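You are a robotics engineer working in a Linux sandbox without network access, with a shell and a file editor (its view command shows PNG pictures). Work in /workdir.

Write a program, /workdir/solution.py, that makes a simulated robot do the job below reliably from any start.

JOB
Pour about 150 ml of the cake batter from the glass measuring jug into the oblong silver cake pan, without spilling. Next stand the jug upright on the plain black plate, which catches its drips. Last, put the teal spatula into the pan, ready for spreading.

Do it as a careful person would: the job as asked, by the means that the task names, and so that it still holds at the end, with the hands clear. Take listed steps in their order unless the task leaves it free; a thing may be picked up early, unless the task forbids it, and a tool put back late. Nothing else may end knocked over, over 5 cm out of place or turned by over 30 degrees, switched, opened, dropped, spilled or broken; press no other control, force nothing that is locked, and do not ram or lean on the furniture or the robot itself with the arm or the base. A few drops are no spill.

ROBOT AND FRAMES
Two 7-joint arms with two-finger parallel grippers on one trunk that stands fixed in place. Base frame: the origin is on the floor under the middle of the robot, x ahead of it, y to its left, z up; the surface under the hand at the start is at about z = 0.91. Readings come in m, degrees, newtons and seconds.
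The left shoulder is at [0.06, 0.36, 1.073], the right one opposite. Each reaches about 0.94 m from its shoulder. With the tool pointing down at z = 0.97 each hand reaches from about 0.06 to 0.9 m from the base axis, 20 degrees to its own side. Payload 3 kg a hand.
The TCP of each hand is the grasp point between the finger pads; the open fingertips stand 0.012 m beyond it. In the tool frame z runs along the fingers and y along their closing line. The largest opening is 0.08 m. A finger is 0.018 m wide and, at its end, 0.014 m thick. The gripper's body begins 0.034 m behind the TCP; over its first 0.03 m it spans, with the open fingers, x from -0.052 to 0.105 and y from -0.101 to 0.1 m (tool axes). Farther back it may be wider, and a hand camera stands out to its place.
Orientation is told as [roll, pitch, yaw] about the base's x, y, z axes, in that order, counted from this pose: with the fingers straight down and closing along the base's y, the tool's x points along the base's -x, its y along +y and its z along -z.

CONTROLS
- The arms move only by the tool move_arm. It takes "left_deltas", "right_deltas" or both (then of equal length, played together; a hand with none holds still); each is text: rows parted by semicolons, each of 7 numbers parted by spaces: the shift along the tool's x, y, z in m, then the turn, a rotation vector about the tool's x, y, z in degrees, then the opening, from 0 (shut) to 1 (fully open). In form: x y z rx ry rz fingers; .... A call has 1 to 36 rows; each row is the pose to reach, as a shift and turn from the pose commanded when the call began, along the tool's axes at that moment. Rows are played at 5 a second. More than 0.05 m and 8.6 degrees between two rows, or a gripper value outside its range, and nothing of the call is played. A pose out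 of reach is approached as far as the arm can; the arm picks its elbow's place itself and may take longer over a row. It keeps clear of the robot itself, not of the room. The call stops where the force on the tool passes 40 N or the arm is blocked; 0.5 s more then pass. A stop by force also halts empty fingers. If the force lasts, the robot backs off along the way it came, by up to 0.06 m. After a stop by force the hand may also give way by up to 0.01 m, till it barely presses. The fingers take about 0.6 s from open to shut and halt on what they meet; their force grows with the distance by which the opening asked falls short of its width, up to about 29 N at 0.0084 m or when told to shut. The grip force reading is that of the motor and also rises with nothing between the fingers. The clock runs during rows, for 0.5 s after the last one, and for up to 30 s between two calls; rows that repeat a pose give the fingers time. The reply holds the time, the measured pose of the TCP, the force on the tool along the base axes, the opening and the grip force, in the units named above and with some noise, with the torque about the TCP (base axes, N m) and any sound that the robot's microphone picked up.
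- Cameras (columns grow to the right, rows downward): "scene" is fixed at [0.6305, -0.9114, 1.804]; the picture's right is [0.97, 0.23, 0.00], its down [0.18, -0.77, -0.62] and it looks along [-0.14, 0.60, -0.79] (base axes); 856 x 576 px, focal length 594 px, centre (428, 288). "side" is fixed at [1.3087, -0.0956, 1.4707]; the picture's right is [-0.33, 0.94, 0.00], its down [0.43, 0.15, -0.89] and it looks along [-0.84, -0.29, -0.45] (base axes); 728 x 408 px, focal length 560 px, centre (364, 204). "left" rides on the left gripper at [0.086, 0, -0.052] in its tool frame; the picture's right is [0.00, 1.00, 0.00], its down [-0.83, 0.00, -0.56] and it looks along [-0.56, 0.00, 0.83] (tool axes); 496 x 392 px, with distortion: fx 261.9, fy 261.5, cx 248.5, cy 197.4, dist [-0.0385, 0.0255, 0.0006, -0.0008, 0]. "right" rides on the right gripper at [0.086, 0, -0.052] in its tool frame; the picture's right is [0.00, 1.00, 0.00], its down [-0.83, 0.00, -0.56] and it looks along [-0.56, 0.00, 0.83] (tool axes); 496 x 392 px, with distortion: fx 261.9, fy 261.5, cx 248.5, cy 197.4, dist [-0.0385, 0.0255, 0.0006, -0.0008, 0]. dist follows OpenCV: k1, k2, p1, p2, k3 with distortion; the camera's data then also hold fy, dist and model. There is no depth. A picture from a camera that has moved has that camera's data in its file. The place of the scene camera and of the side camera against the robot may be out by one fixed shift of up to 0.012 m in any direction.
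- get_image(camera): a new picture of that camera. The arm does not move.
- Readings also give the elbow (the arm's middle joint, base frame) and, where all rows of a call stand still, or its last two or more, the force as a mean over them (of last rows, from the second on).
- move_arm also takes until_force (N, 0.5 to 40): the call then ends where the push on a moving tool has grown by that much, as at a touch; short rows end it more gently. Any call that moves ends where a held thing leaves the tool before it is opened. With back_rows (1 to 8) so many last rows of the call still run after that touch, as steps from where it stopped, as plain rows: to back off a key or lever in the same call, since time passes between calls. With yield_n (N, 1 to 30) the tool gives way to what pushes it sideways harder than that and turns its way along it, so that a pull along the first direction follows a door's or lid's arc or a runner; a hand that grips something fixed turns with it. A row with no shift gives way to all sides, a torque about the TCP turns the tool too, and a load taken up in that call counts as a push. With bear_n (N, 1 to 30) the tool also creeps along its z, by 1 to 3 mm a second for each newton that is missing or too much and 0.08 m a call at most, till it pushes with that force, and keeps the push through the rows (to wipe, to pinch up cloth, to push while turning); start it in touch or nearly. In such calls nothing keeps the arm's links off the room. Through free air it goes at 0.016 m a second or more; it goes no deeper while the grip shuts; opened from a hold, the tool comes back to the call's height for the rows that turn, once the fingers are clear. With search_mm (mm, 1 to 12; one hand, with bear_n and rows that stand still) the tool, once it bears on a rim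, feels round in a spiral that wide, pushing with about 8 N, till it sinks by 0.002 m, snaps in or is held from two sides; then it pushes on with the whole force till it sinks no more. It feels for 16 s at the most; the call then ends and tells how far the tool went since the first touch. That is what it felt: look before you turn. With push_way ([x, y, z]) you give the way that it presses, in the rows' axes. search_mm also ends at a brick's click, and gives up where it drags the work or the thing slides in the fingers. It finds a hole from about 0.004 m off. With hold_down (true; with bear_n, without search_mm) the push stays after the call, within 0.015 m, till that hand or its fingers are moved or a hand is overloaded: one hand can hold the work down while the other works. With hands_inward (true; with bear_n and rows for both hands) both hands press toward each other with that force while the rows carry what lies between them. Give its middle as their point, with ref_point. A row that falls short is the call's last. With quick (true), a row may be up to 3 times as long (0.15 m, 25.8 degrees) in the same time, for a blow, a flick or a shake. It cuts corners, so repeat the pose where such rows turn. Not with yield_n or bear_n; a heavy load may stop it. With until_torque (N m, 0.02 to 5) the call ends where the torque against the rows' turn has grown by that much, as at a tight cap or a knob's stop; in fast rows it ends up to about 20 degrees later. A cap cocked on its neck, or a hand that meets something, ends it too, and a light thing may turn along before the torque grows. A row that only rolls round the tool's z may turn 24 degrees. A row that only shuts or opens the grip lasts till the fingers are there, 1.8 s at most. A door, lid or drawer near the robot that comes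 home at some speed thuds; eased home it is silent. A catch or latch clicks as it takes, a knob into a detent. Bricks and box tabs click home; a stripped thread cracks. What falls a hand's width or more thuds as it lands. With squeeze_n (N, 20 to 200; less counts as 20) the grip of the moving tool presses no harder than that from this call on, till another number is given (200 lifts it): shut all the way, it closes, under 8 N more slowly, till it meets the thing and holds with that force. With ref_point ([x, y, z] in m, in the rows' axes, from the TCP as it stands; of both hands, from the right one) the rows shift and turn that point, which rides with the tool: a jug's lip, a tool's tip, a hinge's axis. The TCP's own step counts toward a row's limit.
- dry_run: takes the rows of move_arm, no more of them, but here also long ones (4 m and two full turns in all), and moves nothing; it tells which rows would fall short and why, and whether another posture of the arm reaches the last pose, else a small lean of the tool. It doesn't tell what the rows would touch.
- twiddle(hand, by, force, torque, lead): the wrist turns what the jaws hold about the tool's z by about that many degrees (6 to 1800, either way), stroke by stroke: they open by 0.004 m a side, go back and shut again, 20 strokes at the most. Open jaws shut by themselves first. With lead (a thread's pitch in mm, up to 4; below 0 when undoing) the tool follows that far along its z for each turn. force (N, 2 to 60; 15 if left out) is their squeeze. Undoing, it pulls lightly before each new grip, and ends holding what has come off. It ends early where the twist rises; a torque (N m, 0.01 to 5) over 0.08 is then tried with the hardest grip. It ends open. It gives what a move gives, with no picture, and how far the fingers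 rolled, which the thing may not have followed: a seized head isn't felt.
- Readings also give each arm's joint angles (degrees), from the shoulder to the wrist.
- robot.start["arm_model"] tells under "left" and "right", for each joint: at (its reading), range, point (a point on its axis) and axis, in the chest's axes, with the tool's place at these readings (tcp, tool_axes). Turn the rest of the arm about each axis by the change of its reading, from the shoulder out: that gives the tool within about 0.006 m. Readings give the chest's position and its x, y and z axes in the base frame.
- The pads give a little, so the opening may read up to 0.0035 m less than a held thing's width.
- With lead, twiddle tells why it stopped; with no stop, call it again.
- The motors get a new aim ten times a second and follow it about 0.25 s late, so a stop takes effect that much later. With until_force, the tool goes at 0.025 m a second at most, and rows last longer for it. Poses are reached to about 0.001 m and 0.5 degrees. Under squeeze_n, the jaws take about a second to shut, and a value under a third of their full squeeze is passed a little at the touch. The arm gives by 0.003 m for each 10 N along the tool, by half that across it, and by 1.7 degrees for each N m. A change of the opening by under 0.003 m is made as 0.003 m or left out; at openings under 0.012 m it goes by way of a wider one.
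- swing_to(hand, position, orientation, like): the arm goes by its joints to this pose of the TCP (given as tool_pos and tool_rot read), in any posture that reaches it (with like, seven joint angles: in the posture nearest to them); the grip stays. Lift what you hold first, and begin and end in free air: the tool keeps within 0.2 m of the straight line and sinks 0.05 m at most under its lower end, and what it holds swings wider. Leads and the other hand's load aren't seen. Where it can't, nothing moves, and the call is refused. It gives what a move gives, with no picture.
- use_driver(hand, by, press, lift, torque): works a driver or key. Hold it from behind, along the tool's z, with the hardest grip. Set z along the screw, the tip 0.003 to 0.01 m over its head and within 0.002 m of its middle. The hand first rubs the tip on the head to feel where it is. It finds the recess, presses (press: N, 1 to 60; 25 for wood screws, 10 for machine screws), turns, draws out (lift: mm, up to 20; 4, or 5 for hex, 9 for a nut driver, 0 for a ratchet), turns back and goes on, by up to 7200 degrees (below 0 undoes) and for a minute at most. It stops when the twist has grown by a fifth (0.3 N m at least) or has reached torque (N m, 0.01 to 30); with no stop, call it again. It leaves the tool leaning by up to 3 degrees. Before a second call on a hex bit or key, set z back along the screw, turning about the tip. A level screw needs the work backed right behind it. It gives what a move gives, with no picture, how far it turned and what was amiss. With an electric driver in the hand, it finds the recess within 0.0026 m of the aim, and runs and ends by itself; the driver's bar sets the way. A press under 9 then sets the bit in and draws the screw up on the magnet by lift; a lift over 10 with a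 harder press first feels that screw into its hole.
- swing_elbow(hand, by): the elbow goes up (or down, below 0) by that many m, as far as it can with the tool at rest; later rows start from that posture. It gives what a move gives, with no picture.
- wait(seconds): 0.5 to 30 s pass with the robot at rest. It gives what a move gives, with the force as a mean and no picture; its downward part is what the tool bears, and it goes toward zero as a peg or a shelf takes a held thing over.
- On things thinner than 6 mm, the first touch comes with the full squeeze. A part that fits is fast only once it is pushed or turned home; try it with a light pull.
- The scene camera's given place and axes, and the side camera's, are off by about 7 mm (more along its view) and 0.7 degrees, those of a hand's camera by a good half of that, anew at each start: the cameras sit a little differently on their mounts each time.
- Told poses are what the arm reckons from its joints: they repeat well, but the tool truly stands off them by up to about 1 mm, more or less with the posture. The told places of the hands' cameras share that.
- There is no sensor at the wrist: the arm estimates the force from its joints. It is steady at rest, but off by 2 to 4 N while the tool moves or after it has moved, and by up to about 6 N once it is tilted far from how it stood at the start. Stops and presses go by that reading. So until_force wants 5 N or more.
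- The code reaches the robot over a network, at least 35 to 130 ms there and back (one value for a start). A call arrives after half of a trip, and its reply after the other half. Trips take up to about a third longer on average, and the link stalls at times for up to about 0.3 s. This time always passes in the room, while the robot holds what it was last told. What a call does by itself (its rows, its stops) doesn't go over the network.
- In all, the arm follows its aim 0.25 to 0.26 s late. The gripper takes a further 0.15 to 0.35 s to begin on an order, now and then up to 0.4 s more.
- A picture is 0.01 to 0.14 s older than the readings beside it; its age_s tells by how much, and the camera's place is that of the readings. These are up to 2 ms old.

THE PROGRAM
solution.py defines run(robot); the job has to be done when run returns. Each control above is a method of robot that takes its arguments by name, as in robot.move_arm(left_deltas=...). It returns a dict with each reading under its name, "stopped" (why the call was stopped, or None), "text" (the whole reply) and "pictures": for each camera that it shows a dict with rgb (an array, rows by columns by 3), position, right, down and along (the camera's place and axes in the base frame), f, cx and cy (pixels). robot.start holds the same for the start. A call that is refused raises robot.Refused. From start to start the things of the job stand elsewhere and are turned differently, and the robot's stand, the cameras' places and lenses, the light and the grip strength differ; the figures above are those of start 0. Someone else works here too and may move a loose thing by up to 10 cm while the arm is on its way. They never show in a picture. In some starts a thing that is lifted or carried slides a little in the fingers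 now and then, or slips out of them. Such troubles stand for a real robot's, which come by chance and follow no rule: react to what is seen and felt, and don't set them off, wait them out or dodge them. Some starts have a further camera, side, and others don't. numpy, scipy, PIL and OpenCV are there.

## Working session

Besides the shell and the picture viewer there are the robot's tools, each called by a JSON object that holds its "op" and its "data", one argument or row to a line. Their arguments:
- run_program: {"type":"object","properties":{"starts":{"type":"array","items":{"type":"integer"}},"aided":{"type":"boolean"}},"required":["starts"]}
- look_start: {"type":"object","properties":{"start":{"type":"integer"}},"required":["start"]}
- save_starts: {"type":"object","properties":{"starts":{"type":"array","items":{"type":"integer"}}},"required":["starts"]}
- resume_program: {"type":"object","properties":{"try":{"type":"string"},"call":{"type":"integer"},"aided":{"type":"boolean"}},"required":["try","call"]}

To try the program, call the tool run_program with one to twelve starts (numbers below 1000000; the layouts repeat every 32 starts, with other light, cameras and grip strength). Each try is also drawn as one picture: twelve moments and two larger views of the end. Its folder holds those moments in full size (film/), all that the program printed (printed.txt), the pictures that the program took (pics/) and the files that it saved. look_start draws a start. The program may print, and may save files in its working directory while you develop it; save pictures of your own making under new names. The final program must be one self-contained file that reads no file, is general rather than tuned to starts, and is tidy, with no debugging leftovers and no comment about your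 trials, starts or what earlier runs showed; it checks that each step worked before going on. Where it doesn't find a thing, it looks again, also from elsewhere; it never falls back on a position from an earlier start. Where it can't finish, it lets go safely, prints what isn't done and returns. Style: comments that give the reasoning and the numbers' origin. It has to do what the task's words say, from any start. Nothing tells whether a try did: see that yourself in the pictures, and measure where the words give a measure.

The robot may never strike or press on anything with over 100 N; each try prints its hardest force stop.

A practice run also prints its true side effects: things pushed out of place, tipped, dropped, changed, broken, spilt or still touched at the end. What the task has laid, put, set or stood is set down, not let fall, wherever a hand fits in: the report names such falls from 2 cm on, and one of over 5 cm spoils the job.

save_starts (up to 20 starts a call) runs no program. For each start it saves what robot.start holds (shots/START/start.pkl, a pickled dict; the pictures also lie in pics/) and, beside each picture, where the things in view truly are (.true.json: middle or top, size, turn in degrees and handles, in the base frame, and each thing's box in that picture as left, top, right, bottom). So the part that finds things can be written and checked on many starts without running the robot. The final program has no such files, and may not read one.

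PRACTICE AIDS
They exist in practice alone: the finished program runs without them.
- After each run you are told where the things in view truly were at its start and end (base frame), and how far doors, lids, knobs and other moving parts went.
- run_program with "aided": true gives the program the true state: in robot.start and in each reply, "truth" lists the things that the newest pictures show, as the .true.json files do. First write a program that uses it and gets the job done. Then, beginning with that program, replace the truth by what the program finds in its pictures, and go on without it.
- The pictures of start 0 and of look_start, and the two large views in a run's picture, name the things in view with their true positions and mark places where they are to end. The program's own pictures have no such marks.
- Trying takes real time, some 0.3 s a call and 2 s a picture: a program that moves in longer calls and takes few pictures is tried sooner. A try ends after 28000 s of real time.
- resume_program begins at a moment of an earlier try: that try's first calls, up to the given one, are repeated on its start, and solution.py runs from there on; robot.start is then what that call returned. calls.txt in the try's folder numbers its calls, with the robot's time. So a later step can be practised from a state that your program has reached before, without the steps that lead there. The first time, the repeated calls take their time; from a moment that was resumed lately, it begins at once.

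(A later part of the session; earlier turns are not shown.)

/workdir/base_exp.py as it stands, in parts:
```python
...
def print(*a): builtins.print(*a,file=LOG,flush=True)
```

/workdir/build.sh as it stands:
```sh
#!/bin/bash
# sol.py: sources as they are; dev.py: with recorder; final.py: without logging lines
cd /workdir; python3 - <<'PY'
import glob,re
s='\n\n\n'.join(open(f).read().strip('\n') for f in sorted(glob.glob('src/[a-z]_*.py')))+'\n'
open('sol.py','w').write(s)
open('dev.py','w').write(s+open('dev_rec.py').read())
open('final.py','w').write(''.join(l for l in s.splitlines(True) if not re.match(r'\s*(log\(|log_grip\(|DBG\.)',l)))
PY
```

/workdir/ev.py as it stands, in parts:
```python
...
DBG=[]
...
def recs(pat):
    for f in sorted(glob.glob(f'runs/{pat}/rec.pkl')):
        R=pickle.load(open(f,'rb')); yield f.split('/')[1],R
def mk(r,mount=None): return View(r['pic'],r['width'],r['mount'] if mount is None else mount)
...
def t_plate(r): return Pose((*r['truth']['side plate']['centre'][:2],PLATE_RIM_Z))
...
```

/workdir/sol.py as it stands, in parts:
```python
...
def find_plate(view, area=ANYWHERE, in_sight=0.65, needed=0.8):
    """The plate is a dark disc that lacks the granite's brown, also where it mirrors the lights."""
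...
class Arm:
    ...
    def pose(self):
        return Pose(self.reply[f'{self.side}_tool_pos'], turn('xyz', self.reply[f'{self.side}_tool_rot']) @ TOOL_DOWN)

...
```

```bash
cd /workdir; cat src/d_things.py src/e_arm.py
```

```text
# ---------------------------------------------------------------- pan, plate and spatula

ANYWHERE = ((0.68, -0.25), 0.5)         # middle and half width of the square that the right hand can work in

# The pan's frame: origin in the middle of the rim, x along its length.
PAN_RIM = Shape(0.169, 0.119, 0.024)
PAN_RIM_Z = 0.981                       # it stands on the hob
PAN_DEPTH = 0.055

PLATE = circle(0.1)
PLATE_RIM_Z, PLATE_WELL_Z = 0.929, 0.916


def refit_pan(view, guesses):
    """The pan's pose if its bright rim shows within 25 mm of one of the guesses, else None.

    The height is fitted too.  That takes up the camera's error along its view, so the rim's known size
    becomes the yardstick for what lies in the pan.
    """
    lines = np.tanh((view.light - blur(view.light, 2.0)) / 0.05) * view.clear
    shifts = np.concatenate([plan_grid((0, 0), 0.025, z, 0.002).reshape(-1, 3) for z in np.arange(-0.024, 0.025, 0.004)])
    best, found = 0.65, None
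    for guess in guesses:
        score = view.sample(lines, guess(PAN_RIM.outline(100)[0]) + shifts[:, None]).mean(axis=1)
        # The floor's edge and the hob's frame run close beside the rim, so the runners-up are tried as well.
        for _ in range(3):
            shift = shifts[score.argmax()]
            score[np.linalg.norm(shifts - shift, axis=1) < 0.012] = -np.inf
            pan, _, seen, fits = fit_outline(view, view.light, PAN_RIM, guess.shifted(shift), ridge,
                                             (0.01, 0.01, 0.01, 0.05, 0), (4, 2))
            DBG.append((seen, fits))
            if seen > 0.3 and fits > best:
                best, found = fits, level_pose(*pan.p, wrap(2 * pan.yaw) / 2)
    DBG.append((seen, best))
    return found


def find_pan(view):
    """The pan is smooth inside a sharp rim."""
    plan, found = Plan(view, *ANYWHERE, PAN_RIM_Z, 0.005), []
    for yaw in np.arange(-90, 90, 5.0):
        rim, share = plan.mean(view.edges, PAN_RIM, -0.004, 0.004, yaw)
        inside = plan.mean(view.edges, PAN_RIM, -0.06, -0.008, yaw)[0]
        score, place = plan.peaks(np.where(share > 0.7, rim - 2 * inside, -np.inf))[0]
        found.append((score, yaw, place))
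    return refit_pan(view, [level_pose(*place, yaw) for _, yaw, place in sorted(found, reverse=True)[:3]])


def find_plate(view, area=ANYWHERE, in_sight=0.65, needed=0.8):
    """The plate is a dark disc that lacks the granite's brown, also where it mirrors the lights."""
    smooth = blur(view.rgb, 1.0)
    brown = 1.15 * smooth[..., 0] - smooth[..., 2]
    # Scaled so that the camera's cast and exposure drop out; the granite's specks all end up near 1.
    low, usual = np.percentile(brown, (3, 50))
    brown = np.clip((brown - low) / (0.55 * (usual - low) + 1), 0, 1).astype(np.float32)
    plan = Plan(view, *area, PLATE_RIM_Z, 0.003)
    outside, share = plan.mean(brown, PLATE, 0.002, 0.014)
    inside, share_inside = plan.mean(brown, PLATE, -0.014, -0.002)
    inside = np.maximum(inside, plan.mean(brown, PLATE, -0.035, -0.014)[0])
    for contrast, place in plan.peaks(np.where(np.minimum(share, share_inside) > 0.3, outside - inside, -1), 3):
        plate, growth, seen, fits = fit_outline(view, brown, PLATE, Pose(place), step_up, (0.01, 0.01, 0, 0, 0.0003))
        DBG.append((contrast, seen, fits, growth, plate.p, low, usual))
        if contrast > 0.35 and seen > in_sight and fits > needed:
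            return plate
    return None


def find_batter(view, pan, depth):
    """Where the jug seems to stand: from afar its batter is a pale, fairly smooth disc."""
    plan, disc = Plan(view, *ANYWHERE, COUNTER_Z + depth, 0.002), circle(JUG_INNER + JUG_FLARE * depth)
    inside, share = plan.mean(view.light, disc, -0.012, -0.002)
    whole = plan.mean(view.light, disc, -1, -0.002)[0]
    outside = plan.mean(view.light, disc, 0.002, 0.012)[0]
    rough = plan.mean(view.edges, disc, -1, -0.004)[0]
    possible = (share > 0.7) & (PAN_RIM.distance(pan.inverse()(plan.grid)) > 0.04)
    for strength, place in plan.peaks((np.minimum(inside, whole) - outside) * np.maximum(0.7 - rough, 0) * possible, 4):
        # Part of a larger pale thing scores too, but only the batter is darker on all sides.
        rings = place + np.array([0.036, 0.066, 0.072, 0.078])[:, None, None] * disc.outline(60)[1]
        light, seen = view.sample(view.light, rings), view.sees(rings).all(axis=0)
        around = np.mean((light[0] > light[1:].min(axis=0) + 0.3) & seen)
        DBG.append((strength, seen.mean(), around, 0, place))
        if strength > 0.1 and around > 0.8:
            return Pose(place)
    return None


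# The spatula's frame: origin in its middle, x toward the blade.  It is 0.311 m long and 0.011 m thick.
BLADE, BLADE_MIDDLE = Shape(0.043, 0.029, 0.008), np.array([0.113, 0.0, 0.0])
SPATULA_ENDS = [(0.155, 0, 0), (-0.155, 0, 0)]
SPATULA_Z = 0.005                       # of its middle, over what it lies on


def spatula_edges():
    """Points and outward normals on the sides of the handle, and on the clean half of the blade's outline."""
    x = np.tile(np.arange(-0.14, 0.066, 0.008), 2)
    normals = np.outer(np.repeat((-1, 1), len(x) // 2), (0, 1, 0))
    half = np.interp(x, (-0.14, -0.1, 0.0, 0.03, 0.06), (0.0125, 0.012, 0.008, 0.007, 0.009))
    points, outward = BLADE.outline(90)
    clean = (points[:, 0] < 0.005) & (np.abs(points[:, 1]) > 0.003)
    return ((np.outer(x, (1, 0, 0)) + half[:, None] * normals, normals),
            (points[clean] + BLADE_MIDDLE, outward[clean]))


def spatula_colours(view):
    """How much like the handle's wood and like the blade's teal each pixel is, from 0 to 1."""
    red, green, blue = np.moveaxis(blur(view.rgb, 0.7) / np.median(view.grey), 2, 0)
    return np.clip((red - blue) / 1.2, 0, 1), np.clip(((green + blue) / 2 - red) / 0.7 + 0.2, 0, 1)


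def refit_spatula(view, guess, yaws=np.arange(-6, 6.1, 1), reach=0.008):
    """The spatula's pose if the colour steps at its handle's and blade's edges show near the guess, else None."""
    shifts = plan_grid((0, 0), reach, 0, reach / 8).reshape(-1, 1, 3)
    colours, edges, fits = spatula_colours(view), spatula_edges(), []
    for yaw in yaws:
        pose, steps = guess @ Pose(BLADE_MIDDLE, turn('z', yaw)) @ Pose(-BLADE_MIDDLE), []
        for colour, (points, normals) in zip(colours, edges):
            inner, outer = (pose(points + way * normals) + shifts for way in (-0.003, 0.003))
            seen = view.sees(inner) & view.sees(outer)
            step = (view.sample(colour, inner) - view.sample(colour, outer)) * seen
            steps.append(step.sum(axis=1) / np.maximum(seen.sum(axis=1), 12))
        k = np.argmax(sum(steps))
        fits.append((np.array(steps)[:, k], pose.shifted(shifts[k, 0])))
    steps, pose = max(fits, key=lambda fit: fit[0].sum())
    DBG.append(tuple(steps))
    return pose if steps.min() > 0.2 else None


def find_spatula(view, ground=COUNTER_Z):
    """The blade is a teal patch, and the handle runs out from it in some direction."""
    plan, teal = Plan(view, *ANYWHERE, ground + SPATULA_Z, 0.003), spatula_colours(view)[1]
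    inside, outside = (plan.mean(teal, circle(0.03), *band)[0] for band in ((-1, 0), (0.02, 0.035)))
    for _, place in plan.peaks(inside - outside, 3):
        rough = refit_spatula(view, Pose(place - BLADE_MIDDLE), np.arange(0, 360, 3), 0.024)
        if rough is not None:
            return refit_spatula(view, rough)
    return None


# Batter runs out into a level disc 8.5 mm deep, which is what the fall of the level in the jug gives.
PUDDLE_DEPTH = 0.00853
PUDDLE_Z = -0.052                       # of its top, in the pan's frame


def measure_puddle(view, middle, radius):
    """The puddle's middle, its radius, and the share of its edge that shows; radius is what it last was."""
    bearing = np.radians(np.arange(0, 360, 6.0))
    out = np.c_[np.cos(bearing), np.sin(bearing), 0 * bearing]
    radii = np.arange(max(radius - 0.008, 0.004), min(np.hypot(radius, 0.075), 0.1), 0.001)
    best = (-np.inf,)
    for centre in plan_grid(middle, 0.021, middle[2], 0.003).reshape(-1, 3):
        rings = view.sample(view.light, centre + radii[None, :, None] * out[:, None])
        score = np.tanh((rings[:, :-4] - rings[:, 4:]) / 0.05).mean(axis=0)
        best = max(best, (score.max(), radii[score.argmax() + 2], tuple(centre)))
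    _, radius, centre = best
    pose, growth, seen, fits = fit_outline(view, view.light, circle(radius), Pose(centre), falling,
                                           (0.005, 0.005, 0, 0, 0.005), (3, 2))
    return pose.p, radius + growth, seen * fits


def puddle_ml(radius):
    return 1e6 * np.pi * radius ** 2 * PUDDLE_DEPTH


# ---------------------------------------------------------------- the arms

OPEN = 0.08
ROW_TIME = 0.2
MID_YAW = 40.0      # the right wrist turns about 165 degrees to either side of this yaw


def tool_yaw(pose):
    """The part of the tool's turn that is about the vertical."""
    _, _, z, w = Rotation.from_matrix(pose.R @ TOOL_DOWN).as_quat()
    return wrap(np.degrees(2 * np.arctan2(z, w)), MID_YAW)


def tool_pose(place, yaw=0.0, pitch=0.0):
    return Pose(place, turn('z', yaw) @ turn('y', pitch) @ TOOL_DOWN)


def viewpoint(target, distance, yaw, pitch):
    """The tool's pose with its camera aimed at the target.  At pitch 34 it looks straight down."""
    pose = tool_pose(target, yaw, pitch)
    return pose.shifted(-pose.R @ (distance * CAMERA_ALONG + CAMERA_AT))


class Arm:
    """Moves are worked out from the measured pose, so that stops and sag leave no error behind."""

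    def __init__(self, robot, side):
        self.robot, self.side, self.reply = robot, side, robot.start
        self.opening = OPEN
        self.yaw = tool_yaw(self.pose)      # counted on through full turns, as the wrist does
        self.mount = np.zeros(6)

    @property
    def pose(self):
        return Pose(self.reply[f'{self.side}_tool_pos'], turn('xyz', self.reply[f'{self.side}_tool_rot']) @ TOOL_DOWN)

    @property
    def width(self):
        return self.reply[f'{self.side}_gripper_width']

    def rows(self, poses):
        steps = [self.pose.inverse() @ pose for pose in poses]
        rows = [(*s.p, *Rotation.from_matrix(s.R).as_rotvec(degrees=True), self.opening / OPEN) for s in steps]
        return {f'{self.side}_deltas': ';'.join(' '.join(f'{value:.5f}' for value in row) for row in rows)}

    def path(self, goal, speed=0.22, rate=40.0, about=np.zeros(3)):
        """Poses a row apart that take the tool's point 'about' straight to its goal, easing in and out.
        The yaw goes the way that the wrist can, which may be the long way round."""
        start, swing = self.pose, tool_yaw(goal) - self.yaw
        rest = Rotation.from_matrix(start.R.T @ turn('z', -swing) @ goal.R).as_rotvec()
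        angle, shift = abs(swing) + np.degrees(np.linalg.norm(rest)), goal(about) - start(about)
        length = np.linalg.norm(shift) + np.radians(angle) * np.linalg.norm(about)
        count = int(max(length / speed, angle / rate) / ROW_TIME) + 2
        steps = np.r_[0.5, np.ones(count - 2), 0.5] if count > 2 else np.ones(1)
        poses = []
        for part in np.cumsum(steps) / steps.sum():
            R = turn('z', part * swing) @ start.R @ Rotation.from_rotvec(part * rest).as_matrix()
            poses.append(Pose(start(about) + part * shift - R @ about, R))
        return poses

    def play(self, poses, **options):
        """Play the poses as rows.  Gives why that was stopped, or None."""
        for first in range(0, len(poses), 36):
            part = poses[first:first + 36]
            self.reply = self.robot.move_arm(**self.rows(part), **options)
            nearest = int(np.argmin([angle_between(pose, self.pose) for pose in part]))
            for pose in part[:nearest] + [self.pose]:
                self.yaw = wrap(tool_yaw(pose), self.yaw)
            if self.reply['stopped']:
                return self.reply['stopped']
        return None

    def is_at(self, goal):
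        return np.linalg.norm(self.pose.p - goal.p) < 0.008 and angle_between(self.pose, goal) < 4

    def move(self, goal, **pace):
        stopped = self.play(self.path(goal, **pace))
        if not self.is_at(goal):
            raise Trouble(f'the {self.side} hand fell short ({stopped or "out of reach"})')

    def reaches(self, goal):
        poses = self.path(goal)
        return 'fall short' not in self.robot.dry_run(**self.rows(poses[::-len(poses) // 36][::-1]))['text']

    def touch_down(self, goal, close):
        """Lower the tool toward the goal till it touches, and ease off.  Gives how far above the goal that was."""
        for _ in range(4):
            before = self.pose.p[2]
            self.play(self.path(goal.shifted(-0.02 * UP), speed=0.012), until_force=5)
            height = self.pose.p[2] - goal.p[2]
            log('  touch', round(1000 * height, 1), self.reply[f'{self.side}_wrist_force'])
            # The force reading wanders by up to 4 N, so an early stop counts only if the next push gets no lower.
            if height < close or self.pose.p[2] > before - 0.0015:
                break
        self.play([self.pose.shifted(0.001 * UP)])
        return height

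    def set_fingers(self, opening):
        # Up to 0.75 s pass before the fingers begin, and they take 0.6 s.
        self.opening = opening
        self.play([self.pose] * 6)

    def picture(self):
        return View(self.robot.get_image(camera=self.side)['pictures'][self.side], self.width, self.mount)

    def look(self, target, distance, yaw=0.0, pitch=20.0):
        """A view of the target.  Where the one asked for is out of reach, a flatter or a farther one."""
        for farther, lean in product((0, 0.05, 0.1), np.arange(pitch, -21, -6)):
            pose = viewpoint(target, distance + farther, yaw, lean)
            if self.reaches(pose.shifted(0.015 * UP)):
                self.play(self.path(pose) + [pose])
                break
        return self.picture()
```

```bash
cd /workdir; cat src/f_job.py
```

```text
# ---------------------------------------------------------------- the job

SHOULDER = np.array([0.06, -0.36, 1.073])       # the right one, from the task
LEFT_REST = tool_pose((0.40, 0.22, 1.30))       # out of the right arm's way
# Spots to look over the counter from 0.5 m, and the hand's yaw for each.  Together they cover its reach.
OVERVIEWS = [((0.64, -0.33), 0), ((0.82, -0.40), 0), ((0.70, -0.20), -25), ((0.55, -0.42), 0), ((0.60, -0.05), 20)]
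# The outline of the gripper's body, in tool axes: a bar along the closing line, and the camera.
HAND = np.array([(x, y, 0) for x in (-0.04, 0.04) for y in np.linspace(-0.1, 0.1, 9)] + [(0.105, 0, 0)])

# The jug is wider than the fingers open, and it swings in a grip on its handle.  So its wall is pinched,
# as near the handle as the fingers fit, where it stays on top while the jug is tipped.
PINCH_BEARING = 34.0
SLIDE_LIMIT = 0.010                 # a third of the wall that is between the fingers
WIDTHS = {'jug': (0.002, 0.012), 'spatula': (0.007, 0.032)}     # about the 4 mm wall and the 14 mm handle
CARRY_Z = PAN_RIM_Z + 0.045         # of the jug's foot
POUR_SPOT = np.array([-0.055, 0.0, PUDDLE_Z])   # in the pan's frame; the puddle stays 20 mm off the walls
POUR_HEADING = -110.0               # of the spout: toward the robot's right, where the wrist can tip farthest
READY_TILT = 35.0                   # nothing runs yet; a half-full jug begins to pour at about 50 degrees

BALANCE_X = 0.025                   # on the spatula; gripped elsewhere, it swings down in the fingers
SPATULA_CARRY_Z = PAN_RIM_Z + 0.13  # the blade clears the rim even if it does swing down
SPATULA_SLANT = 23.0                # at this angle it lies flat on the pan's floor of 0.304 by 0.202 m


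def pouring(spot, tilt):
    """The jug's pose with its lip over the spot and its lowest point 25 mm above the pan's rim."""
    R = turn('z', POUR_HEADING) @ turn('y', tilt)
    foot = R @ ((JUG_OUTER, 0, 0) - JUG_LIP)
    return Pose(np.r_[spot[:2], PAN_RIM_Z + 0.025 - min(foot[2], 0)] - R @ JUG_LIP, R)


def wrist_strain(tool):
    return abs(tool_yaw(tool) - MID_YAW)


class Job:
    def __init__(self, robot):
        self.robot, self.right, self.left = robot, Arm(robot, 'right'), Arm(robot, 'left')
        self.overviews = list(OVERVIEWS)
        self.pan = self.plate = self.jug = None         # where they were last seen or left
        self.depth = 0.04                               # of the batter in the jug; a first guess
        self.puddle, self.radius = POUR_SPOT, 0.0       # of the batter in the pan, in the pan's frame
        self.load = self.grip = self.home = None        # what is held, the tool's pose on it, where it stood
        self.pinch = self.blocked_bearing = None
        self.spot, self.tilt = None, 0.0                # where the jug's lip is kept over, and its tilt

    def search(self, name, find):
        """Look over the counter from one place after another, till the thing shows."""
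        self.right.opening = 0.0
        for spot, yaw in self.overviews:
            found = find(self.right.look(np.r_[spot, COUNTER_Z], 0.5, yaw))
            if found is not None:
                return found
        raise Trouble(f'the {name} is nowhere to be seen')

    # ---- holding things

    @property
    def held(self):
        return self.right.pose @ self.grip.inverse()

    def close_on(self, name):
        self.right.set_fingers(0.0)
        log('closed on', name, self.right.width, self.right.pose.p)
        if not WIDTHS[name][0] < self.right.width < WIDTHS[name][1]:
            raise Trouble(f'the fingers did not close on the {name}')

    def feel_hold(self):
        if self.right.width < WIDTHS[self.load][0]:
            name, self.load = self.load, None
            raise Trouble(f'the {name} has slipped out of the fingers')

    def carry(self, goal, speed=0.14, rate=36.0, slide_limit=np.inf):
        """Take what is held to the goal, in legs of about 3 s with a check of the hold after each."""
        for _ in range(8):
            path = self.right.path(goal @ self.grip, speed, rate, self.grip.inverse().p)
            leg = path if len(path) < 22 else path[:15]
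            stopped = self.right.play(leg)
            self.feel_hold()
            if self.load == 'jug' and self.held.tilt < 12:
                bearing, slide, twist = self.pinch.follow(self.right.picture(), self.depth)
                self.grip = jug_grip(bearing, slide, twist)
                log_grip(self, (bearing, slide, twist))
                if slide > slide_limit:
                    raise Trouble('the jug has slid too far in the fingers')
            if self.right.is_at(path[-1]):
                return
            # The robot also stops when the held thing merely slides; that is no reason to give up.
            if not self.right.is_at(leg[-1]) and 'held' not in str(stopped):
                break
        raise Trouble(f'the {self.load} did not get there ({stopped or "out of reach"})')

    def let_go(self, opening):
        """Open the fingers and draw them straight out."""
        self.right.set_fingers(opening)
        self.load = None
        self.right.play(self.right.path(self.right.pose @ Pose((0, 0, -0.06)), speed=0.08))

    def set_down(self, goal, too_high=np.inf):
        """Lower what is held till it rests, and let it go."""
        if self.right.touch_down(goal @ self.grip, 0.004) > too_high:
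            raise Trouble(f'something is under the {self.load}')
        if self.load == 'jug':
            self.jug = level_pose(*self.held.p[:2], goal.p[2], self.held.yaw)
        log('set down', self.load, (1000 * (self.held.p - goal.p)).round(1), round(self.held.tilt, 1), self.right.reply['right_wrist_force'])
        self.let_go(0.04 if self.load == 'jug' else 0.03)

    # ---- taking the jug

    def measure_jug(self):
        """Find the jug from afar, then measure it in four close views, which also calibrate the camera."""
        batter = self.search('jug', lambda view: find_batter(view, self.pan, self.depth))
        self.right.opening = OPEN
        views = [self.right.look(batter.p + 0.02 * UP, 0.28, yaw, pitch)
                 for yaw, pitch in ((45, 0), (0, 25), (-20, -15), (-75, -5))]
        mount, misfit = calibrate_mount(views, batter.p)
        if misfit < 0.001:
            self.right.mount = mount
        for view in views:
            view.correct(self.right.mount)
        ground = PLATE_WELL_Z if apart(batter, self.plate) < 0.06 else COUNTER_Z
        jug, depth, match = find_jug(views, (*batter.p[:2], ground), self.depth)
        log('jug', off('jug', jug), 'match %.2f V %.0f misfit %.2f' % (match, volume(depth), misfit * 1000), (1000 * mount).round(1))
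        if match < PRINT_SHOWS:
            raise Trouble('the jug is not where it seemed to be')
        self.jug, self.depth = jug, depth
        return jug

    def take_jug(self):
        jug = self.measure_jug()

        def drawback(bearing):
            # Toward the pan nothing stands as high as the hand.  The wrist's range and an earlier touch weigh more.
            tool = jug @ jug_grip(bearing)
            spread = np.linalg.norm((tool(HAND) - self.pan.p)[:, :2], axis=1).max()
            return spread + 2 * (wrist_strain(tool) > 150) + (bearing == self.blocked_bearing)

        bearing = min(-PINCH_BEARING, PINCH_BEARING, key=drawback)
        tool = jug @ jug_grip(bearing)
        above = tool @ Pose((0, 0, -0.07))
        self.right.opening = 0.04
        self.right.move(above.shifted(0.04 * UP))
        self.right.move(above)
        seen, match = refit_jug([self.right.picture()], jug, self.depth)
        log('pre-grasp', bearing, round(tool_yaw(tool)), off('jug', seen), 'match %.2f' % match)
        if match < PRINT_SHOWS or apart(seen, jug) > 0.007:
            raise Trouble('the jug was moved')
        if self.right.play(self.right.path(tool, speed=0.025), until_force=10) or not self.right.is_at(tool):
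            self.blocked_bearing = bearing
            raise Trouble('the way to the jug is not free')
        self.close_on('jug')
        self.pinch = Pinch(self.right.picture(), bearing, self.depth)
        log('pinch', self.pinch.error.round(4), 'match %.2f' % self.pinch.match)
        if self.pinch.match < 0.2 or abs(self.pinch.error[0]) > 7:
            self.blocked_bearing = bearing
            raise Trouble('the jug does not sit in the fingers as it should')
        self.load, self.grip, self.home = 'jug', jug_grip(bearing), jug
        self.carry(jug.shifted(0.015 * UP), speed=0.03, slide_limit=SLIDE_LIMIT)
        self.carry(level_pose(*jug.p[:2], CARRY_Z, jug.yaw), speed=0.08, slide_limit=SLIDE_LIMIT)

    # ---- pouring

    def over_pan(self):
        """The upright jug's pose before and after the pour: its spout is over the pan, where drips belong."""
        return level_pose(*(self.pan.p[:2] + (-0.1, -0.03)), CARRY_Z, POUR_HEADING)

    def tip(self, tilt, rate):
        """Tip the jug about its lip."""
        tilts = np.linspace(self.tilt, tilt, int(abs(tilt - self.tilt) / rate / ROW_TIME) + 2)[1:]
        stopped = self.right.play([pouring(self.spot, t) @ self.grip for t in tilts])
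        self.tilt = self.held.tilt if stopped else tilt
        self.feel_hold()

    def see_puddle(self, view, pan):
        """Bring the puddle's measure up to date.  Gives whether it shows."""
        middle, radius, share = measure_puddle(view, pan(self.puddle), self.radius)
        log('  puddle t %.1f tilt %.1f V %.1f share %.2f' % (self.right.reply['time'], self.tilt, puddle_ml(radius), share), (1000 * pan.inverse()(middle)[:2]).round(), in_hand(self))
        shows = share > 0.6 and radius > 0.008
        if shows:
            self.puddle, self.radius = pan.inverse()(middle), radius
        return shows

    def let_run(self, pan, blind_tilt):
        """Tip on till the wanted amount is as good as in the pan, or the puddle can't be followed."""
        self.tip(45, 10)
        times, amounts, unseen = [], [], 0
        while self.tilt < 110 and len(times) < 100:
            unseen = 0 if self.see_puddle(self.left.picture(), pan) else unseen + 1
            times, amounts = times + [self.right.reply['time']], amounts + [puddle_ml(self.radius)]
            flow = (amounts[-1] - amounts[-3:][0]) / max(times[-1] - times[-3:][0], 0.5)
            # About a second's flow and 1 ml still arrive while the jug is tipped back.
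            if amounts[-1] + flow + 1 > WANTED_ML or (unseen > 1 and (self.radius or self.tilt > blind_tilt)):
                break
            # The flow (ml/s) is eased off toward the end.  0.4 degrees a step make up for the sinking level.
            wanted = np.clip((WANTED_ML - amounts[-1]) / 5, 2.5, 10)
            self.tip(self.tilt + np.clip(0.4 + 0.3 * (wanted - flow), -2, 2), 12)
        self.tip(READY_TILT, 30)
        self.robot.wait(seconds=1)

    def pour(self):
        """The right hand tips the jug while the left hand's camera measures the puddle that grows in the pan."""
        self.left.move(LEFT_REST)
        self.pan = self.search('pan', find_pan)
        self.plate = self.search('plate', find_plate)
        log('pan', off('pan', self.pan), 'plate', off('plate', self.plate))
        self.take_jug()
        total = volume(self.depth) + puddle_ml(self.radius)
        self.carry(self.over_pan(), slide_limit=SLIDE_LIMIT)
        for rounds, yaw in enumerate((-35, -50, -25, -35)):
            self.spot = self.pan(self.puddle)
            self.carry(pouring(self.spot, READY_TILT), rate=25)
            self.tilt = READY_TILT
            view = self.left.look(self.spot, 0.40, yaw, -6)
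            pan = refit_pan(view, [self.pan]) or find_pan(view)
            log('left', self.left.pose.p, off('pan', pan), DBG[-1])
            if pan is None:
                continue
            if apart(pan, self.pan) > 0.015:
                self.pan = level_pose(*pan.p[:2], PAN_RIM_Z, pan.yaw)
                self.left.move(LEFT_REST)
                continue
            self.see_puddle(view, pan)
            if puddle_ml(self.radius) < ENOUGH_ML:
                self.let_run(pan, 64 + 4 * rounds)
            shows = self.see_puddle(self.left.picture(), pan)
            self.depth = batter_depth(total - puddle_ml(self.radius))
            if shows and puddle_ml(self.radius) > ENOUGH_ML:
                print(f'Poured {puddle_ml(self.radius):.0f} ml.')
                self.left.move(LEFT_REST)
                self.right_jug()
                return
        raise Trouble(f'only {puddle_ml(self.radius):.0f} ml show in the pan')

    def right_jug(self):
        self.carry(self.over_pan())
        self.tilt = 0.0

    # ---- standing the jug on the plate

    def by_plate(self, offset):
        """The jug's pose at an offset (away from the shoulder, sideways, up) from the plate's middle.  The
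        plate can lie at the very end of the arm's reach, so the jug is held from the shoulder's side."""
        frame = level_pose(*self.plate.p[:2], PLATE_WELL_Z, heading(self.plate.p - SHOULDER))
        return frame @ level_pose(*offset, 180 - heading(self.grip.p))

    def plate_behind(self, view, jug, needed):
        view.hide(batter_body(jug, self.depth))
        plate = find_plate(view, (jug.p, 0.3), 0.25, needed)
        log('  plate', off('plate', plate), ['%.2f %.2f %.2f' % d[:3] for d in DBG[-1:]])
        return plate

    def aim_at_plate(self):
        """Look at the plate past the jug, then bring the jug close over it.  Gives where it is to stand."""
        for height in (CARRY_Z - PLATE_WELL_Z, 0.2):
            self.carry(self.by_plate((-0.08, -0.015, height)))
            plate = self.plate_behind(self.right.picture(), self.held, 0.6)
            if plate is not None:
                break
        else:
            raise Trouble('the plate is not where it was')
        self.plate = plate
        # Out of reach, the jug may stand 18 mm short and still on the flat of the plate, and go in leaning.
        for short, lean in ((0, 0), (0.006, 0), (0.012, 0), (0.012, 1.5), (0.014, 3), (0.016, 5), (0.018, 8)):
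            goal = self.by_plate((-short, 0, JUG_OUTER * np.sin(np.radians(lean))))
            sideways = turn('z', heading(plate.p - SHOULDER))[:, 1]
            goal = Pose(goal.p, Rotation.from_rotvec(-lean * sideways, degrees=True).as_matrix() @ goal.R)
            if self.right.reaches(goal.shifted(0.04 * UP) @ self.grip):
                break
        log('short', short, lean)
        self.carry(goal.shifted(0.03 * UP))
        return goal

    def jug_is_on_plate(self):
        self.right.opening = OPEN
        for yaw, pitch in ((0, 20), (-30, -10), (25, 0)):
            view = self.right.look(self.jug.p + 0.04 * UP, 0.3, yaw, pitch)
            jug, match = refit_jug([view], self.jug, self.depth)
            log('standing jug', off('jug', jug), 'match %.2f' % match)
            plate = self.plate_behind(view, jug, 0.5)
            if match > PRINT_SHOWS and plate is not None and apart(jug, plate) < 0.03:
                return True
        return False

    def stand_jug(self):
        if self.load is None:
            self.plate = self.search('plate', lambda view: self.plate_behind(view, self.jug, 0.6))
            self.take_jug()
        goal = self.aim_at_plate()
        # From here the jug hides most of the plate, but enough shows to tell whether it has been moved.
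        plate = self.plate_behind(self.right.picture(), self.held, 0.4)
        if plate is None or apart(plate, self.plate) > 0.02:
            goal = self.aim_at_plate()
        self.set_down(goal, too_high=0.008)
        self.right.move(self.right.pose.shifted((-0.05, 0, 0.05)))
        if not self.jug_is_on_plate():
            raise Trouble('the jug does not stand on the plate')

    # ---- the spatula

    def grip_spatula(self):
        """Close the fingers on the handle, as near its balance point as the pan leaves room for the hand."""
        rough = self.search('spatula', find_spatula)
        # The camera goes on the blade's side, unless the wrist can't turn so.
        axes = min(turn('z', 180) @ TOOL_DOWN, TOOL_DOWN, key=lambda R: wrist_strain(rough @ Pose(R=R)) > 150)
        self.right.opening = 0.03
        spatula = find_spatula(self.right.look(rough.p, 0.27, tool_yaw(rough @ Pose(R=axes)), 28))
        log('spatula', off('spatula', rough), off('spatula', spatula), np.round(DBG[-1], 2))
        if spatula is None:
            raise Trouble('the spatula is not where it seemed to be')
        # At this height the fingertips, 12 mm beyond the TCP, stand on the counter.
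        grips = [Pose((BALANCE_X + x, 0, 0.012 - SPATULA_Z), axes) for x in sorted(np.arange(-16, 4) / 100, key=abs)]
        grips = [grip for grip in grips if PAN_RIM.distance((self.pan.inverse() @ spatula @ grip)(HAND)).min() > 0.005]
        if not grips:
            raise Trouble('there is no room for the hand beside the pan')
        tool = spatula @ grips[0]
        self.right.move(tool.shifted(0.1 * UP))
        self.right.move(tool.shifted(0.05 * UP))
        seen = refit_spatula(self.right.picture(), spatula)
        log('  pre-grasp', grips[0].p, off('spatula', seen), np.round(DBG[-1], 2))
        if axes[0, 0] > 0 and (seen is None or apart(seen, spatula) > 0.007):
            raise Trouble('the spatula was moved')
        self.right.move(tool.shifted(0.02 * UP), speed=0.06)
        self.right.touch_down(tool, 0.002)
        self.close_on('spatula')
        self.load, self.grip = 'spatula', grips[0]
        self.home = self.held

    def take_spatula(self):
        self.grip_spatula()
        miss = self.grip.p[0] - BALANCE_X
        if abs(miss) > 0.015:
            # Draw it clear of the pan along its length, and take it anew.
            clear = self.home @ Pose((miss + 0.015 * np.sign(miss), 0, 0))
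            self.carry(clear.shifted(0.003 * UP), speed=0.04)
            self.set_down(clear)
            self.right.move(self.right.pose.shifted(0.08 * UP))
            self.grip_spatula()
        self.carry(level_pose(*self.home.p[:2], SPATULA_CARRY_Z, self.home.yaw), speed=0.12)

    def in_pan(self):
        """The spatula's pose on the pan's floor: its blade in the batter, the hand midway between the long walls."""
        poses = [level_pose(0, 0, SPATULA_Z + 0.002 - PAN_DEPTH, 180 + slant) for slant in (-SPATULA_SLANT, SPATULA_SLANT)]
        poses = [self.pan @ pose.shifted((0.003, -pose(self.grip.p)[1], 0)) for pose in poses]
        return min(poses, key=lambda pose: abs(tool_yaw(pose @ self.grip) - self.right.yaw) + 360 * (wrist_strain(pose @ self.grip) > 150))

    def spatula_is_in_pan(self, yaw):
        self.right.opening = OPEN
        view = self.right.look(self.pan.p, 0.4, yaw)
        pan = refit_pan(view, [self.pan]) or self.search('pan', find_pan)
        self.pan = level_pose(*pan.p[:2], PAN_RIM_Z, pan.yaw)
        log('pan', off('pan', pan), 'right camera V %.1f' % puddle_ml(measure_puddle(view, pan(self.puddle), self.radius)[1]))
        spatula = find_spatula(view, PAN_RIM_Z - PAN_DEPTH)
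        log('in pan?', off('spatula', spatula))
        return spatula is not None and PAN_RIM.distance((pan.inverse() @ spatula)(SPATULA_ENDS)).max() < 0

    def lay_spatula(self):
        if self.spatula_is_in_pan(0):
            return
        self.take_spatula()
        for _ in range(3):
            goal = self.in_pan()
            self.carry(level_pose(*goal.p[:2], SPATULA_CARRY_Z, goal.yaw), speed=0.18, rate=40)
            view = self.right.picture()
            for x, half in (((-0.155, 0.07), 0.014), ((0.065, 0.155), 0.033)):
                view.hide(self.held([(end, side * half, 0) for end in x for side in (-1, 1)]))
            pan = refit_pan(view, [self.pan]) or find_pan(view)
            log('pan under spatula', off('pan', pan), DBG[-1], in_hand(self))
            if pan is None or apart(pan, self.pan) < 0.015:
                break
            self.pan = level_pose(*pan.p[:2], PAN_RIM_Z, pan.yaw)
        if pan is None:
            raise Trouble('the pan is not where it was')
        self.carry(goal.shifted(0.02 * UP), speed=0.1)
        self.set_down(goal, too_high=0.02)
        self.right.move(self.right.pose.shifted(0.08 * UP))
        if not (self.spatula_is_in_pan(0) or self.spatula_is_in_pan(-25)):
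            raise Trouble('the spatula does not lie in the pan')

    # ---- when something goes wrong

    def put_back(self):
        """Take what is held back to where it stood."""
        if self.tilt:
            self.tip(READY_TILT, 30)
            self.left.move(LEFT_REST)
            self.right_jug()
        height = self.held.p[2] if apart(self.held, self.home) < 0.02 else max(self.held.p[2], CARRY_Z)
        self.carry(level_pose(*self.held.p[:2], height, self.held.yaw), speed=0.08)
        self.carry(level_pose(*self.home.p[:2], height, self.home.yaw))
        self.carry(self.home.shifted(0.015 * UP), speed=0.08)
        self.set_down(self.home)

    def recover(self):
        """Leave the right hand empty, open and well above everything."""
        if self.load is None:
            self.let_go(0.04)
        else:
            try:
                self.put_back()
            except (Trouble, self.robot.Refused):
                if self.load is not None:
                    self.set_down(level_pose(*self.held.p[:2], COUNTER_Z, self.held.yaw))
        self.tilt = 0.0
        self.right.play(self.right.path(self.right.pose.shifted(np.clip(1.2 - self.right.pose.p[2], 0, 0.15) * UP)))
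        self.overviews.append(self.overviews.pop(0))

    def attempt(self, step):
        """Give the step four tries, each with a fresh look from another place."""
        for _ in range(4):
            try:
                step()
                return True
            except (Trouble, self.robot.Refused) as trouble:
                log('TROUBLE', self.right.reply['time'], trouble)
                print(f'Trouble: {trouble}.')
                self.recover()
        return False


def run(robot):
    job = Job(robot)
    steps = [('pouring the batter', job.pour), ('standing the jug on the plate', job.stand_jug),
             ('putting the spatula into the pan', job.lay_spatula)]
    while steps and job.attempt(steps[0][1]):
        steps.pop(0)
    print(f'Not done: {"; ".join(name for name, _ in steps)}.' if steps else 'All done.')
```

```bash
cd /workdir; cat dev_rec.py ev.py v1.py show.sh; ls runs | tail -20; ls runs/023_start34 runs/023_start34/pics | head -40; cat runs/023_start34/log.txt
```

```text
# ---- dev only
import pickle, inspect, traceback
LOG = open('log.txt', 'w'); DBG = []
def log(*a): print(*a, file=LOG, flush=True)
REC = []; TRUTH = {}
def _picture(self):
    r = self.robot.get_image(camera=self.side)
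    now = {t['name']: t for t in r.get('truth', None) or []}
    TRUTH.update(now)
    tag = '/'.join([f.function for f in inspect.stack(0)[1:5] if f.function not in ('look', 'run', '<listcomp>', '_run', '<module>', 'attempt')][::-1])
    REC.append(dict(tag=tag, side=self.side, pic=r['pictures'][self.side], width=self.width, truth=dict(TRUTH), fresh=list(now), time=self.reply['time'], mount=self.mount, tool=(self.pose.p, self.pose.R)))
    return View(r['pictures'][self.side], self.width, self.mount)
Arm.picture = _picture
_play = Arm.play
def _logged(self, poses, **o):
    s = _play(self, poses, **o)
    if (s and 'as much as was asked' not in s) or 'out of reach' in self.reply['text'] or 'clear of' in self.reply['text']: log('  STOP', self.side, self.reply['time'], s, o, self.pose.p, self.width, self.reply[self.side + '_wrist_force'], [l for l in self.reply['text'].split('\n') if 'reach' in l or 'clear' in l])
    return s
Arm.play = _logged
_run = run
def run(robot):
    TRUTH.update({t['name']: t for t in robot.start.get('truth', None) or []})
    try: _run(robot)
    except Exception: log(traceback.format_exc()); print('CRASH')
    finally: pickle.dump(REC, open('rec.pkl', 'wb'))
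NAMES = dict(jug='glass measuring jug', pan='oblong cake pan', plate='side plate', spatula='teal spatula')
def off(name, pose):
    if pose is None: return 'None'
    t = TRUTH.get(NAMES[name])
    if t is None: return '[%.4f %.4f %.4f yaw %.1f]' % (*pose.p, pose.yaw)
    T = level_pose(*t['centre'], t['yaw'] - 90 * (name == 'pan')) @ Pose((0.0168 * (name == 'jug'), 0, 0))
    return '[err %.1f %.1f yaw %.1f]' % (*(1000 * (pose.p - T.p))[:2], 0 if name == 'plate' else wrap(pose.yaw - T.yaw))
def in_hand(job):
    t = TRUTH.get(NAMES.get(job.load))
    if t is None: return ''
    return 'true-in-hand %s tilt %s w %.4f' % ((1000 * (job.held.inverse()(t['centre']) - ((-0.0168, 0, 0.055) if job.load == 'jug' else 0))).round(0), t['tilt'], job.right.width)
def log_grip(job, seat):
    REC[-1]['grip'] = seat; REC[-1]['depth'] = job.depth
    log('  hold t %.1f match %.2f slide %.1f bearing %.1f twist %.1f' % (job.right.reply['time'], DBG[-1], 1000 * seat[1], seat[0], seat[2]), in_hand(job))
import sys,time; from lib_dev import *
DBG=[]
import os; os.system('./build.sh'); exec(open('sol.py').read())
def recs(pat):
    for f in sorted(glob.glob(f'runs/{pat}/rec.pkl')):
        R=pickle.load(open(f,'rb')); yield f.split('/')[1],R
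def mk(r,mount=None): return View(r['pic'],r['width'],r['mount'] if mount is None else mount)
def t_pan(r):
    t=r['truth']['oblong cake pan']; return level_pose(*t['centre'][:2],PAN_RIM_Z,wrap(2*(t['yaw']-90))/2)
def t_jug(r):
    j=r['truth']['glass measuring jug']; return level_pose(*j['centre'][:2],j['centre'][2]-0.055,j['yaw'])@Pose((0.0168,0,0))
def t_plate(r): return Pose((*r['truth']['side plate']['centre'][:2],PLATE_RIM_Z))
def t_sp(r):
    t=r['truth']['teal spatula']; return level_pose(*t['centre'],t['yaw'])
import sys; from lib_dev import *
R=pickle.load(open(f'runs/{sys.argv[1]}/rec.pkl','rb'))
for i,r in enumerate(R): print(i,r['tag'],r['side'],r['time'],r['width'])
idx=[int(a) for a in sys.argv[2:]]
if idx: save('pics/v.png',grid([R[i]['pic']['rgb'] for i in idx],3))
#!/bin/bash
# short digest of logs
for d in runs/$1*; do echo "== $d"; grep -v "^  puddle\|^  hold" $d/log.txt | sed 's/np.float64//g; s/\([0-9]\.[0-9][0-9][0-9][0-9]\)[0-9]*/\1/g' | cut -c1-${2:-170}; grep "^  puddle" $d/log.txt | tail -1; grep "^  hold" $d/log.txt | awk '{printf "%s/%s ", $5, $7} END {print ""}'; done
019_start10
019_start12
019_start13
019_start2
019_start3
019_start5
019_start6
019_start7
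020_start0
020_start11
021_start18
021_start5
022_start18
022_start5
023_start34
023_start46
023_start47
023_start48
023_start49
023_start51
runs/023_start34:
calls.txt
film
film.png
log.txt
pics
printed.txt
rec.pkl
solution.py

runs/023_start34/pics:
000_left.json
000_left.png
000_right.json
000_right.png
000_scene.json
000_scene.png
000_side.json
000_side.png
004_right.json
004_right.png
008_right.json
008_right.png
013_right.json
013_right.png
018_right.json
018_right.png
021_right.json
021_right.png
026_right.json
026_right.png
036_right.json
036_right.png
041_right.json
041_right.png
046_right.json
046_right.png
051_right.json
051_right.png
054_right.json
TROUBLE 16.1 the plate is nowhere to be seen
TROUBLE 41.7 the plate is nowhere to be seen
  STOP right 45.4 None {} [ 0.5925 -0.3304  1.3454] 0.04 [-1.6, 0.5, 0.5] ['right hand out of reach, approached as far as the arm can: row 3 (row 3: the arm is stretched; short by 0.006 m and 0.0 degrees)']
TROUBLE 60.9 the plate is nowhere to be seen
  STOP right 64.5 None {} [ 0.6784 -0.3994  1.3057] 0.04 [0.8, 0.1, 1.1] ['right hand out of reach, approached as far as the arm can: row 2 (row 2: the arm is stretched; short by 0.011 m and 0.0 degrees)']
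TROUBLE 79.6 the plate is nowhere to be seen
  STOP right 83.3 None {} [ 0.6141 -0.1593  1.3338] 0.04 [0.3, 0.4, 0.7] ['right hand out of reach, approached as far as the arm can: row 3 (row 3: the arm is stretched; short by 0.011 m and 0.0 degrees)']
```

```bash
cd /workdir; python3 v1.py 023_start34 0 1 2 3 4 5 | head -8
```

```text
0 pour/search right 4.0 0.0
1 pour/search right 6.2 0.0
2 pour/search right 8.1 0.0
3 pour/search right 10.6 0.0
4 pour/search right 13.2 0.0
5 pour/search right 16.1 0.0
6 pour/search right 24.6 0.0
7 pour/search right 27.8 0.0
```

View /workdir/pics/v.png

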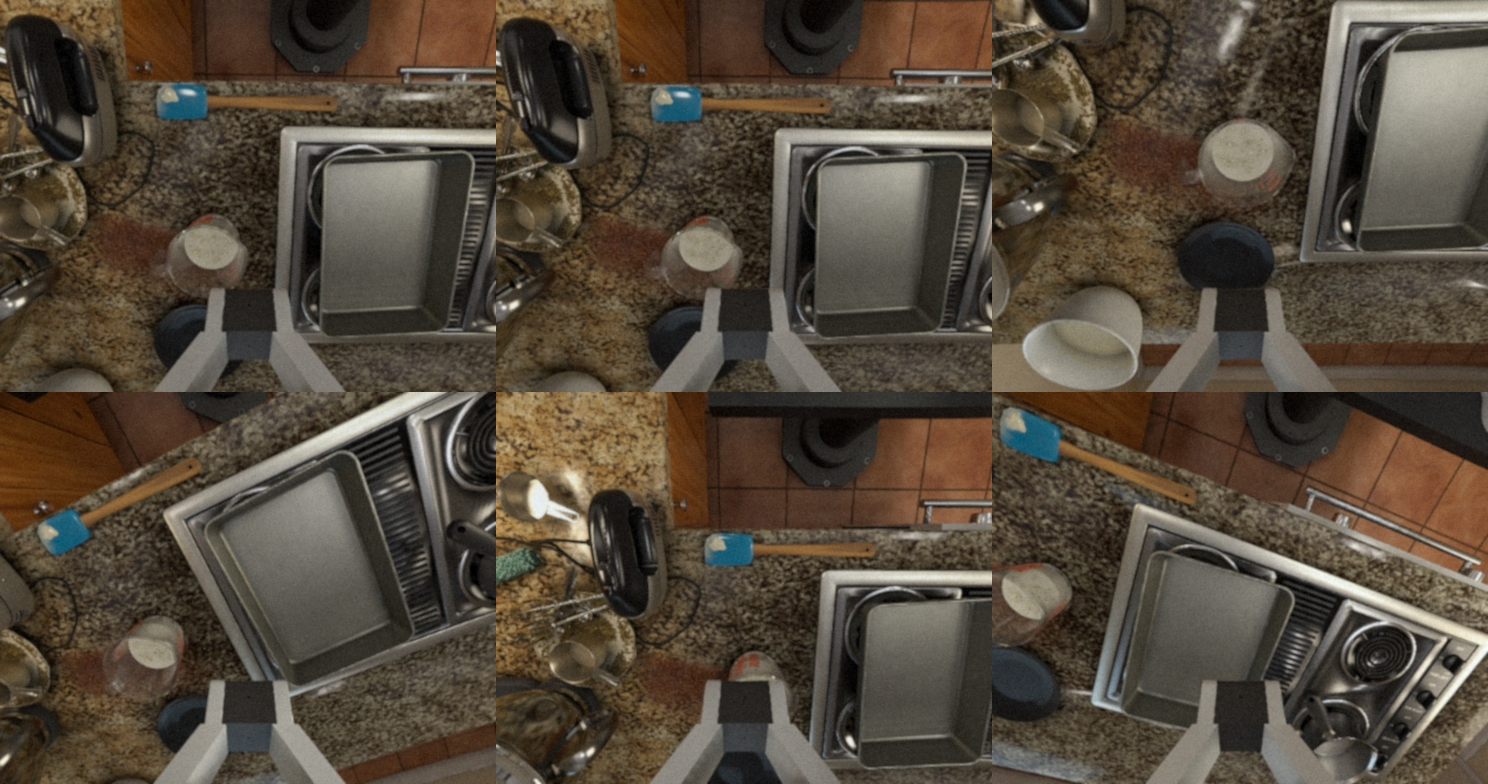

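```bash
cd /workdir; cat > q1.py <<'E'
from ev import *
for name,R in recs('023_start34'):
    for i,r in enumerate(R[:12]):
        v=mk(r); DBG.clear(); p=find_plate(v)
        print(i, v.pose.p.round(3), None if p is None else p.p.round(3), t_plate(r).p if 'side plate' in r['truth'] else None)
        for d in DBG: print('    c %.2f seen %.2f fits %.2f growth %.4f'%d[:4], d[4].round(3), '%.1f %.1f'%d[5:])
    print(R[2]['truth']['side plate'])
E
python3 q1.py
```

```text
0 [ 0.517 -0.33   1.394] None [ 0.953 -0.427  0.929]
    c 0.39 seen 0.68 fits 0.28 growth 0.0000 [ 0.443 -0.69   0.929] 5.0 32.4
    c 0.28 seen 0.57 fits 0.65 growth -0.0232 [ 0.346 -0.222  0.929] 5.0 32.4
    c 0.23 seen 0.49 fits 0.46 growth -0.0157 [0.847 0.174 0.929] 5.0 32.4
1 [ 0.516 -0.331  1.396] None [ 0.953 -0.427  0.929]
    c 0.39 seen 0.68 fits 0.30 growth -0.0038 [ 0.44  -0.687  0.929] 5.1 32.9
    c 0.29 seen 0.62 fits 0.64 growth -0.0236 [ 0.347 -0.222  0.929] 5.1 32.9
    c 0.22 seen 0.47 fits 0.30 growth -0.0066 [0.856 0.184 0.929] 5.1 32.9
2 [ 0.598 -0.4    1.359] None [ 0.953 -0.427  0.929]
    c 0.86 seen 0.54 fits 0.83 growth -0.0001 [ 0.959 -0.435  0.929] 4.5 36.1
    c 0.30 seen 0.29 fits 0.14 growth 0.0000 [ 0.453 -0.61   0.929] 4.5 36.1
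    c 0.29 seen 0.26 fits 0.06 growth -0.0000 [ 1.012 -0.38   0.929] 4.5 36.1
3 [ 0.542 -0.127  1.379] None [ 0.953 -0.427  0.929]
    c 0.23 seen 0.27 fits 0.41 growth -0.0000 [ 0.347 -0.071  0.929] 5.8 32.9
    c 0.22 seen 0.66 fits 0.18 growth 0.0000 [ 0.398 -0.444  0.929] 5.8 32.9
    c 0.21 seen 0.90 fits 0.30 growth 0.0033 [0.826 0.121 0.929] 5.8 32.9
4 [ 0.426 -0.419  1.396] None [ 0.953 -0.427  0.929]
    c 0.31 seen 0.42 fits 0.30 growth -0.0001 [ 0.75  -0.279  0.929] 6.0 36.8
    c 0.28 seen 1.00 fits 0.17 growth 0.0055 [ 0.46  -0.685  0.929] 6.0 36.8
    c 0.28 seen 0.65 fits 0.33 growth -0.0101 [ 0.273 -0.276  0.929] 6.0 36.8
5 [ 0.436 -0.109  1.379] None [ 0.953 -0.427  0.929]
    c 0.71 seen 0.61 fits 0.71 growth 0.0026 [ 0.967 -0.443  0.929] 4.2 34.6
    c 0.41 seen 0.37 fits 0.27 growth 0.0000 [ 0.398 -0.442  0.929] 4.2 34.6
    c 0.28 seen 0.33 fits 0.15 growth -0.0000 [ 0.45  -0.497  0.929] 4.2 34.6
6 [ 0.6  -0.4   1.36] None [ 0.953 -0.427  0.929]
    c 0.86 seen 0.55 fits 0.83 growth -0.0001 [ 0.96  -0.434  0.929] 5.0 38.3
    c 0.28 seen 0.28 fits 0.12 growth -0.0000 [ 1.006 -0.379  0.929] 5.0 38.3
    c 0.27 seen 0.28 fits 0.15 growth 0.0000 [ 0.455 -0.612  0.929] 5.0 38.3
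7 [ 0.542 -0.127  1.381] None [ 0.953 -0.427  0.929]
    c 0.26 seen 0.28 fits 0.35 growth -0.0000 [ 0.347 -0.07   0.929] 6.3 34.4
    c 0.23 seen 0.66 fits 0.15 growth 0.0000 [ 0.398 -0.444  0.929] 6.3 34.4
    c 0.21 seen 1.00 fits 0.26 growth -0.0012 [0.81  0.112 0.929] 6.3 34.4
8 [ 0.6   -0.4    1.359] None [ 0.953 -0.427  0.929]
    c 0.88 seen 0.55 fits 0.77 growth -0.0001 [ 0.96  -0.435  0.929] 5.0 38.7
    c 0.28 seen 0.31 fits 0.03 growth 0.0000 [ 0.999 -0.395  0.929] 5.0 38.7
    c 0.27 seen 0.29 fits 0.14 growth -0.0000 [ 0.458 -0.606  0.929] 5.0 38.7
9 [ 0.544 -0.126  1.38 ] None [ 0.953 -0.427  0.929]
    c 0.23 seen 0.66 fits 0.16 growth 0.0000 [ 0.398 -0.444  0.929] 5.9 33.1
    c 0.21 seen 0.27 fits 0.38 growth -0.0000 [ 0.346 -0.071  0.929] 5.9 33.1
    c 0.20 seen 0.91 fits 0.39 growth 0.0018 [0.827 0.122 0.929] 5.9 33.1
10 [ 0.427 -0.42   1.394] None [ 0.953 -0.427  0.929]
    c 0.29 seen 0.42 fits 0.28 growth -0.0001 [ 0.754 -0.273  0.929] 6.2 37.5
    c 0.28 seen 0.64 fits 0.30 growth -0.0095 [ 0.273 -0.289  0.929] 6.2 37.5
    c 0.28 seen 1.00 fits 0.13 growth -0.0018 [ 0.458 -0.675  0.929] 6.2 37.5
11 [ 0.437 -0.108  1.38 ] None [ 0.953 -0.427  0.929]
    c 0.73 seen 0.61 fits 0.74 growth 0.0035 [ 0.966 -0.444  0.929] 4.4 33.9
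    c 0.40 seen 0.37 fits 0.32 growth 0.0000 [ 0.398 -0.444  0.929] 4.4 33.9
    c 0.28 seen 0.34 fits 0.12 growth -0.0000 [ 0.451 -0.498  0.929] 4.4 33.9
{'name': 'side plate', 'centre': [0.953, -0.427, 0.92], 'size': [0.2, 0.197, 0.02], 'yaw': -107.0, 'tilt': 0, 'foot_top_z': [0.91, 0.93]}
```

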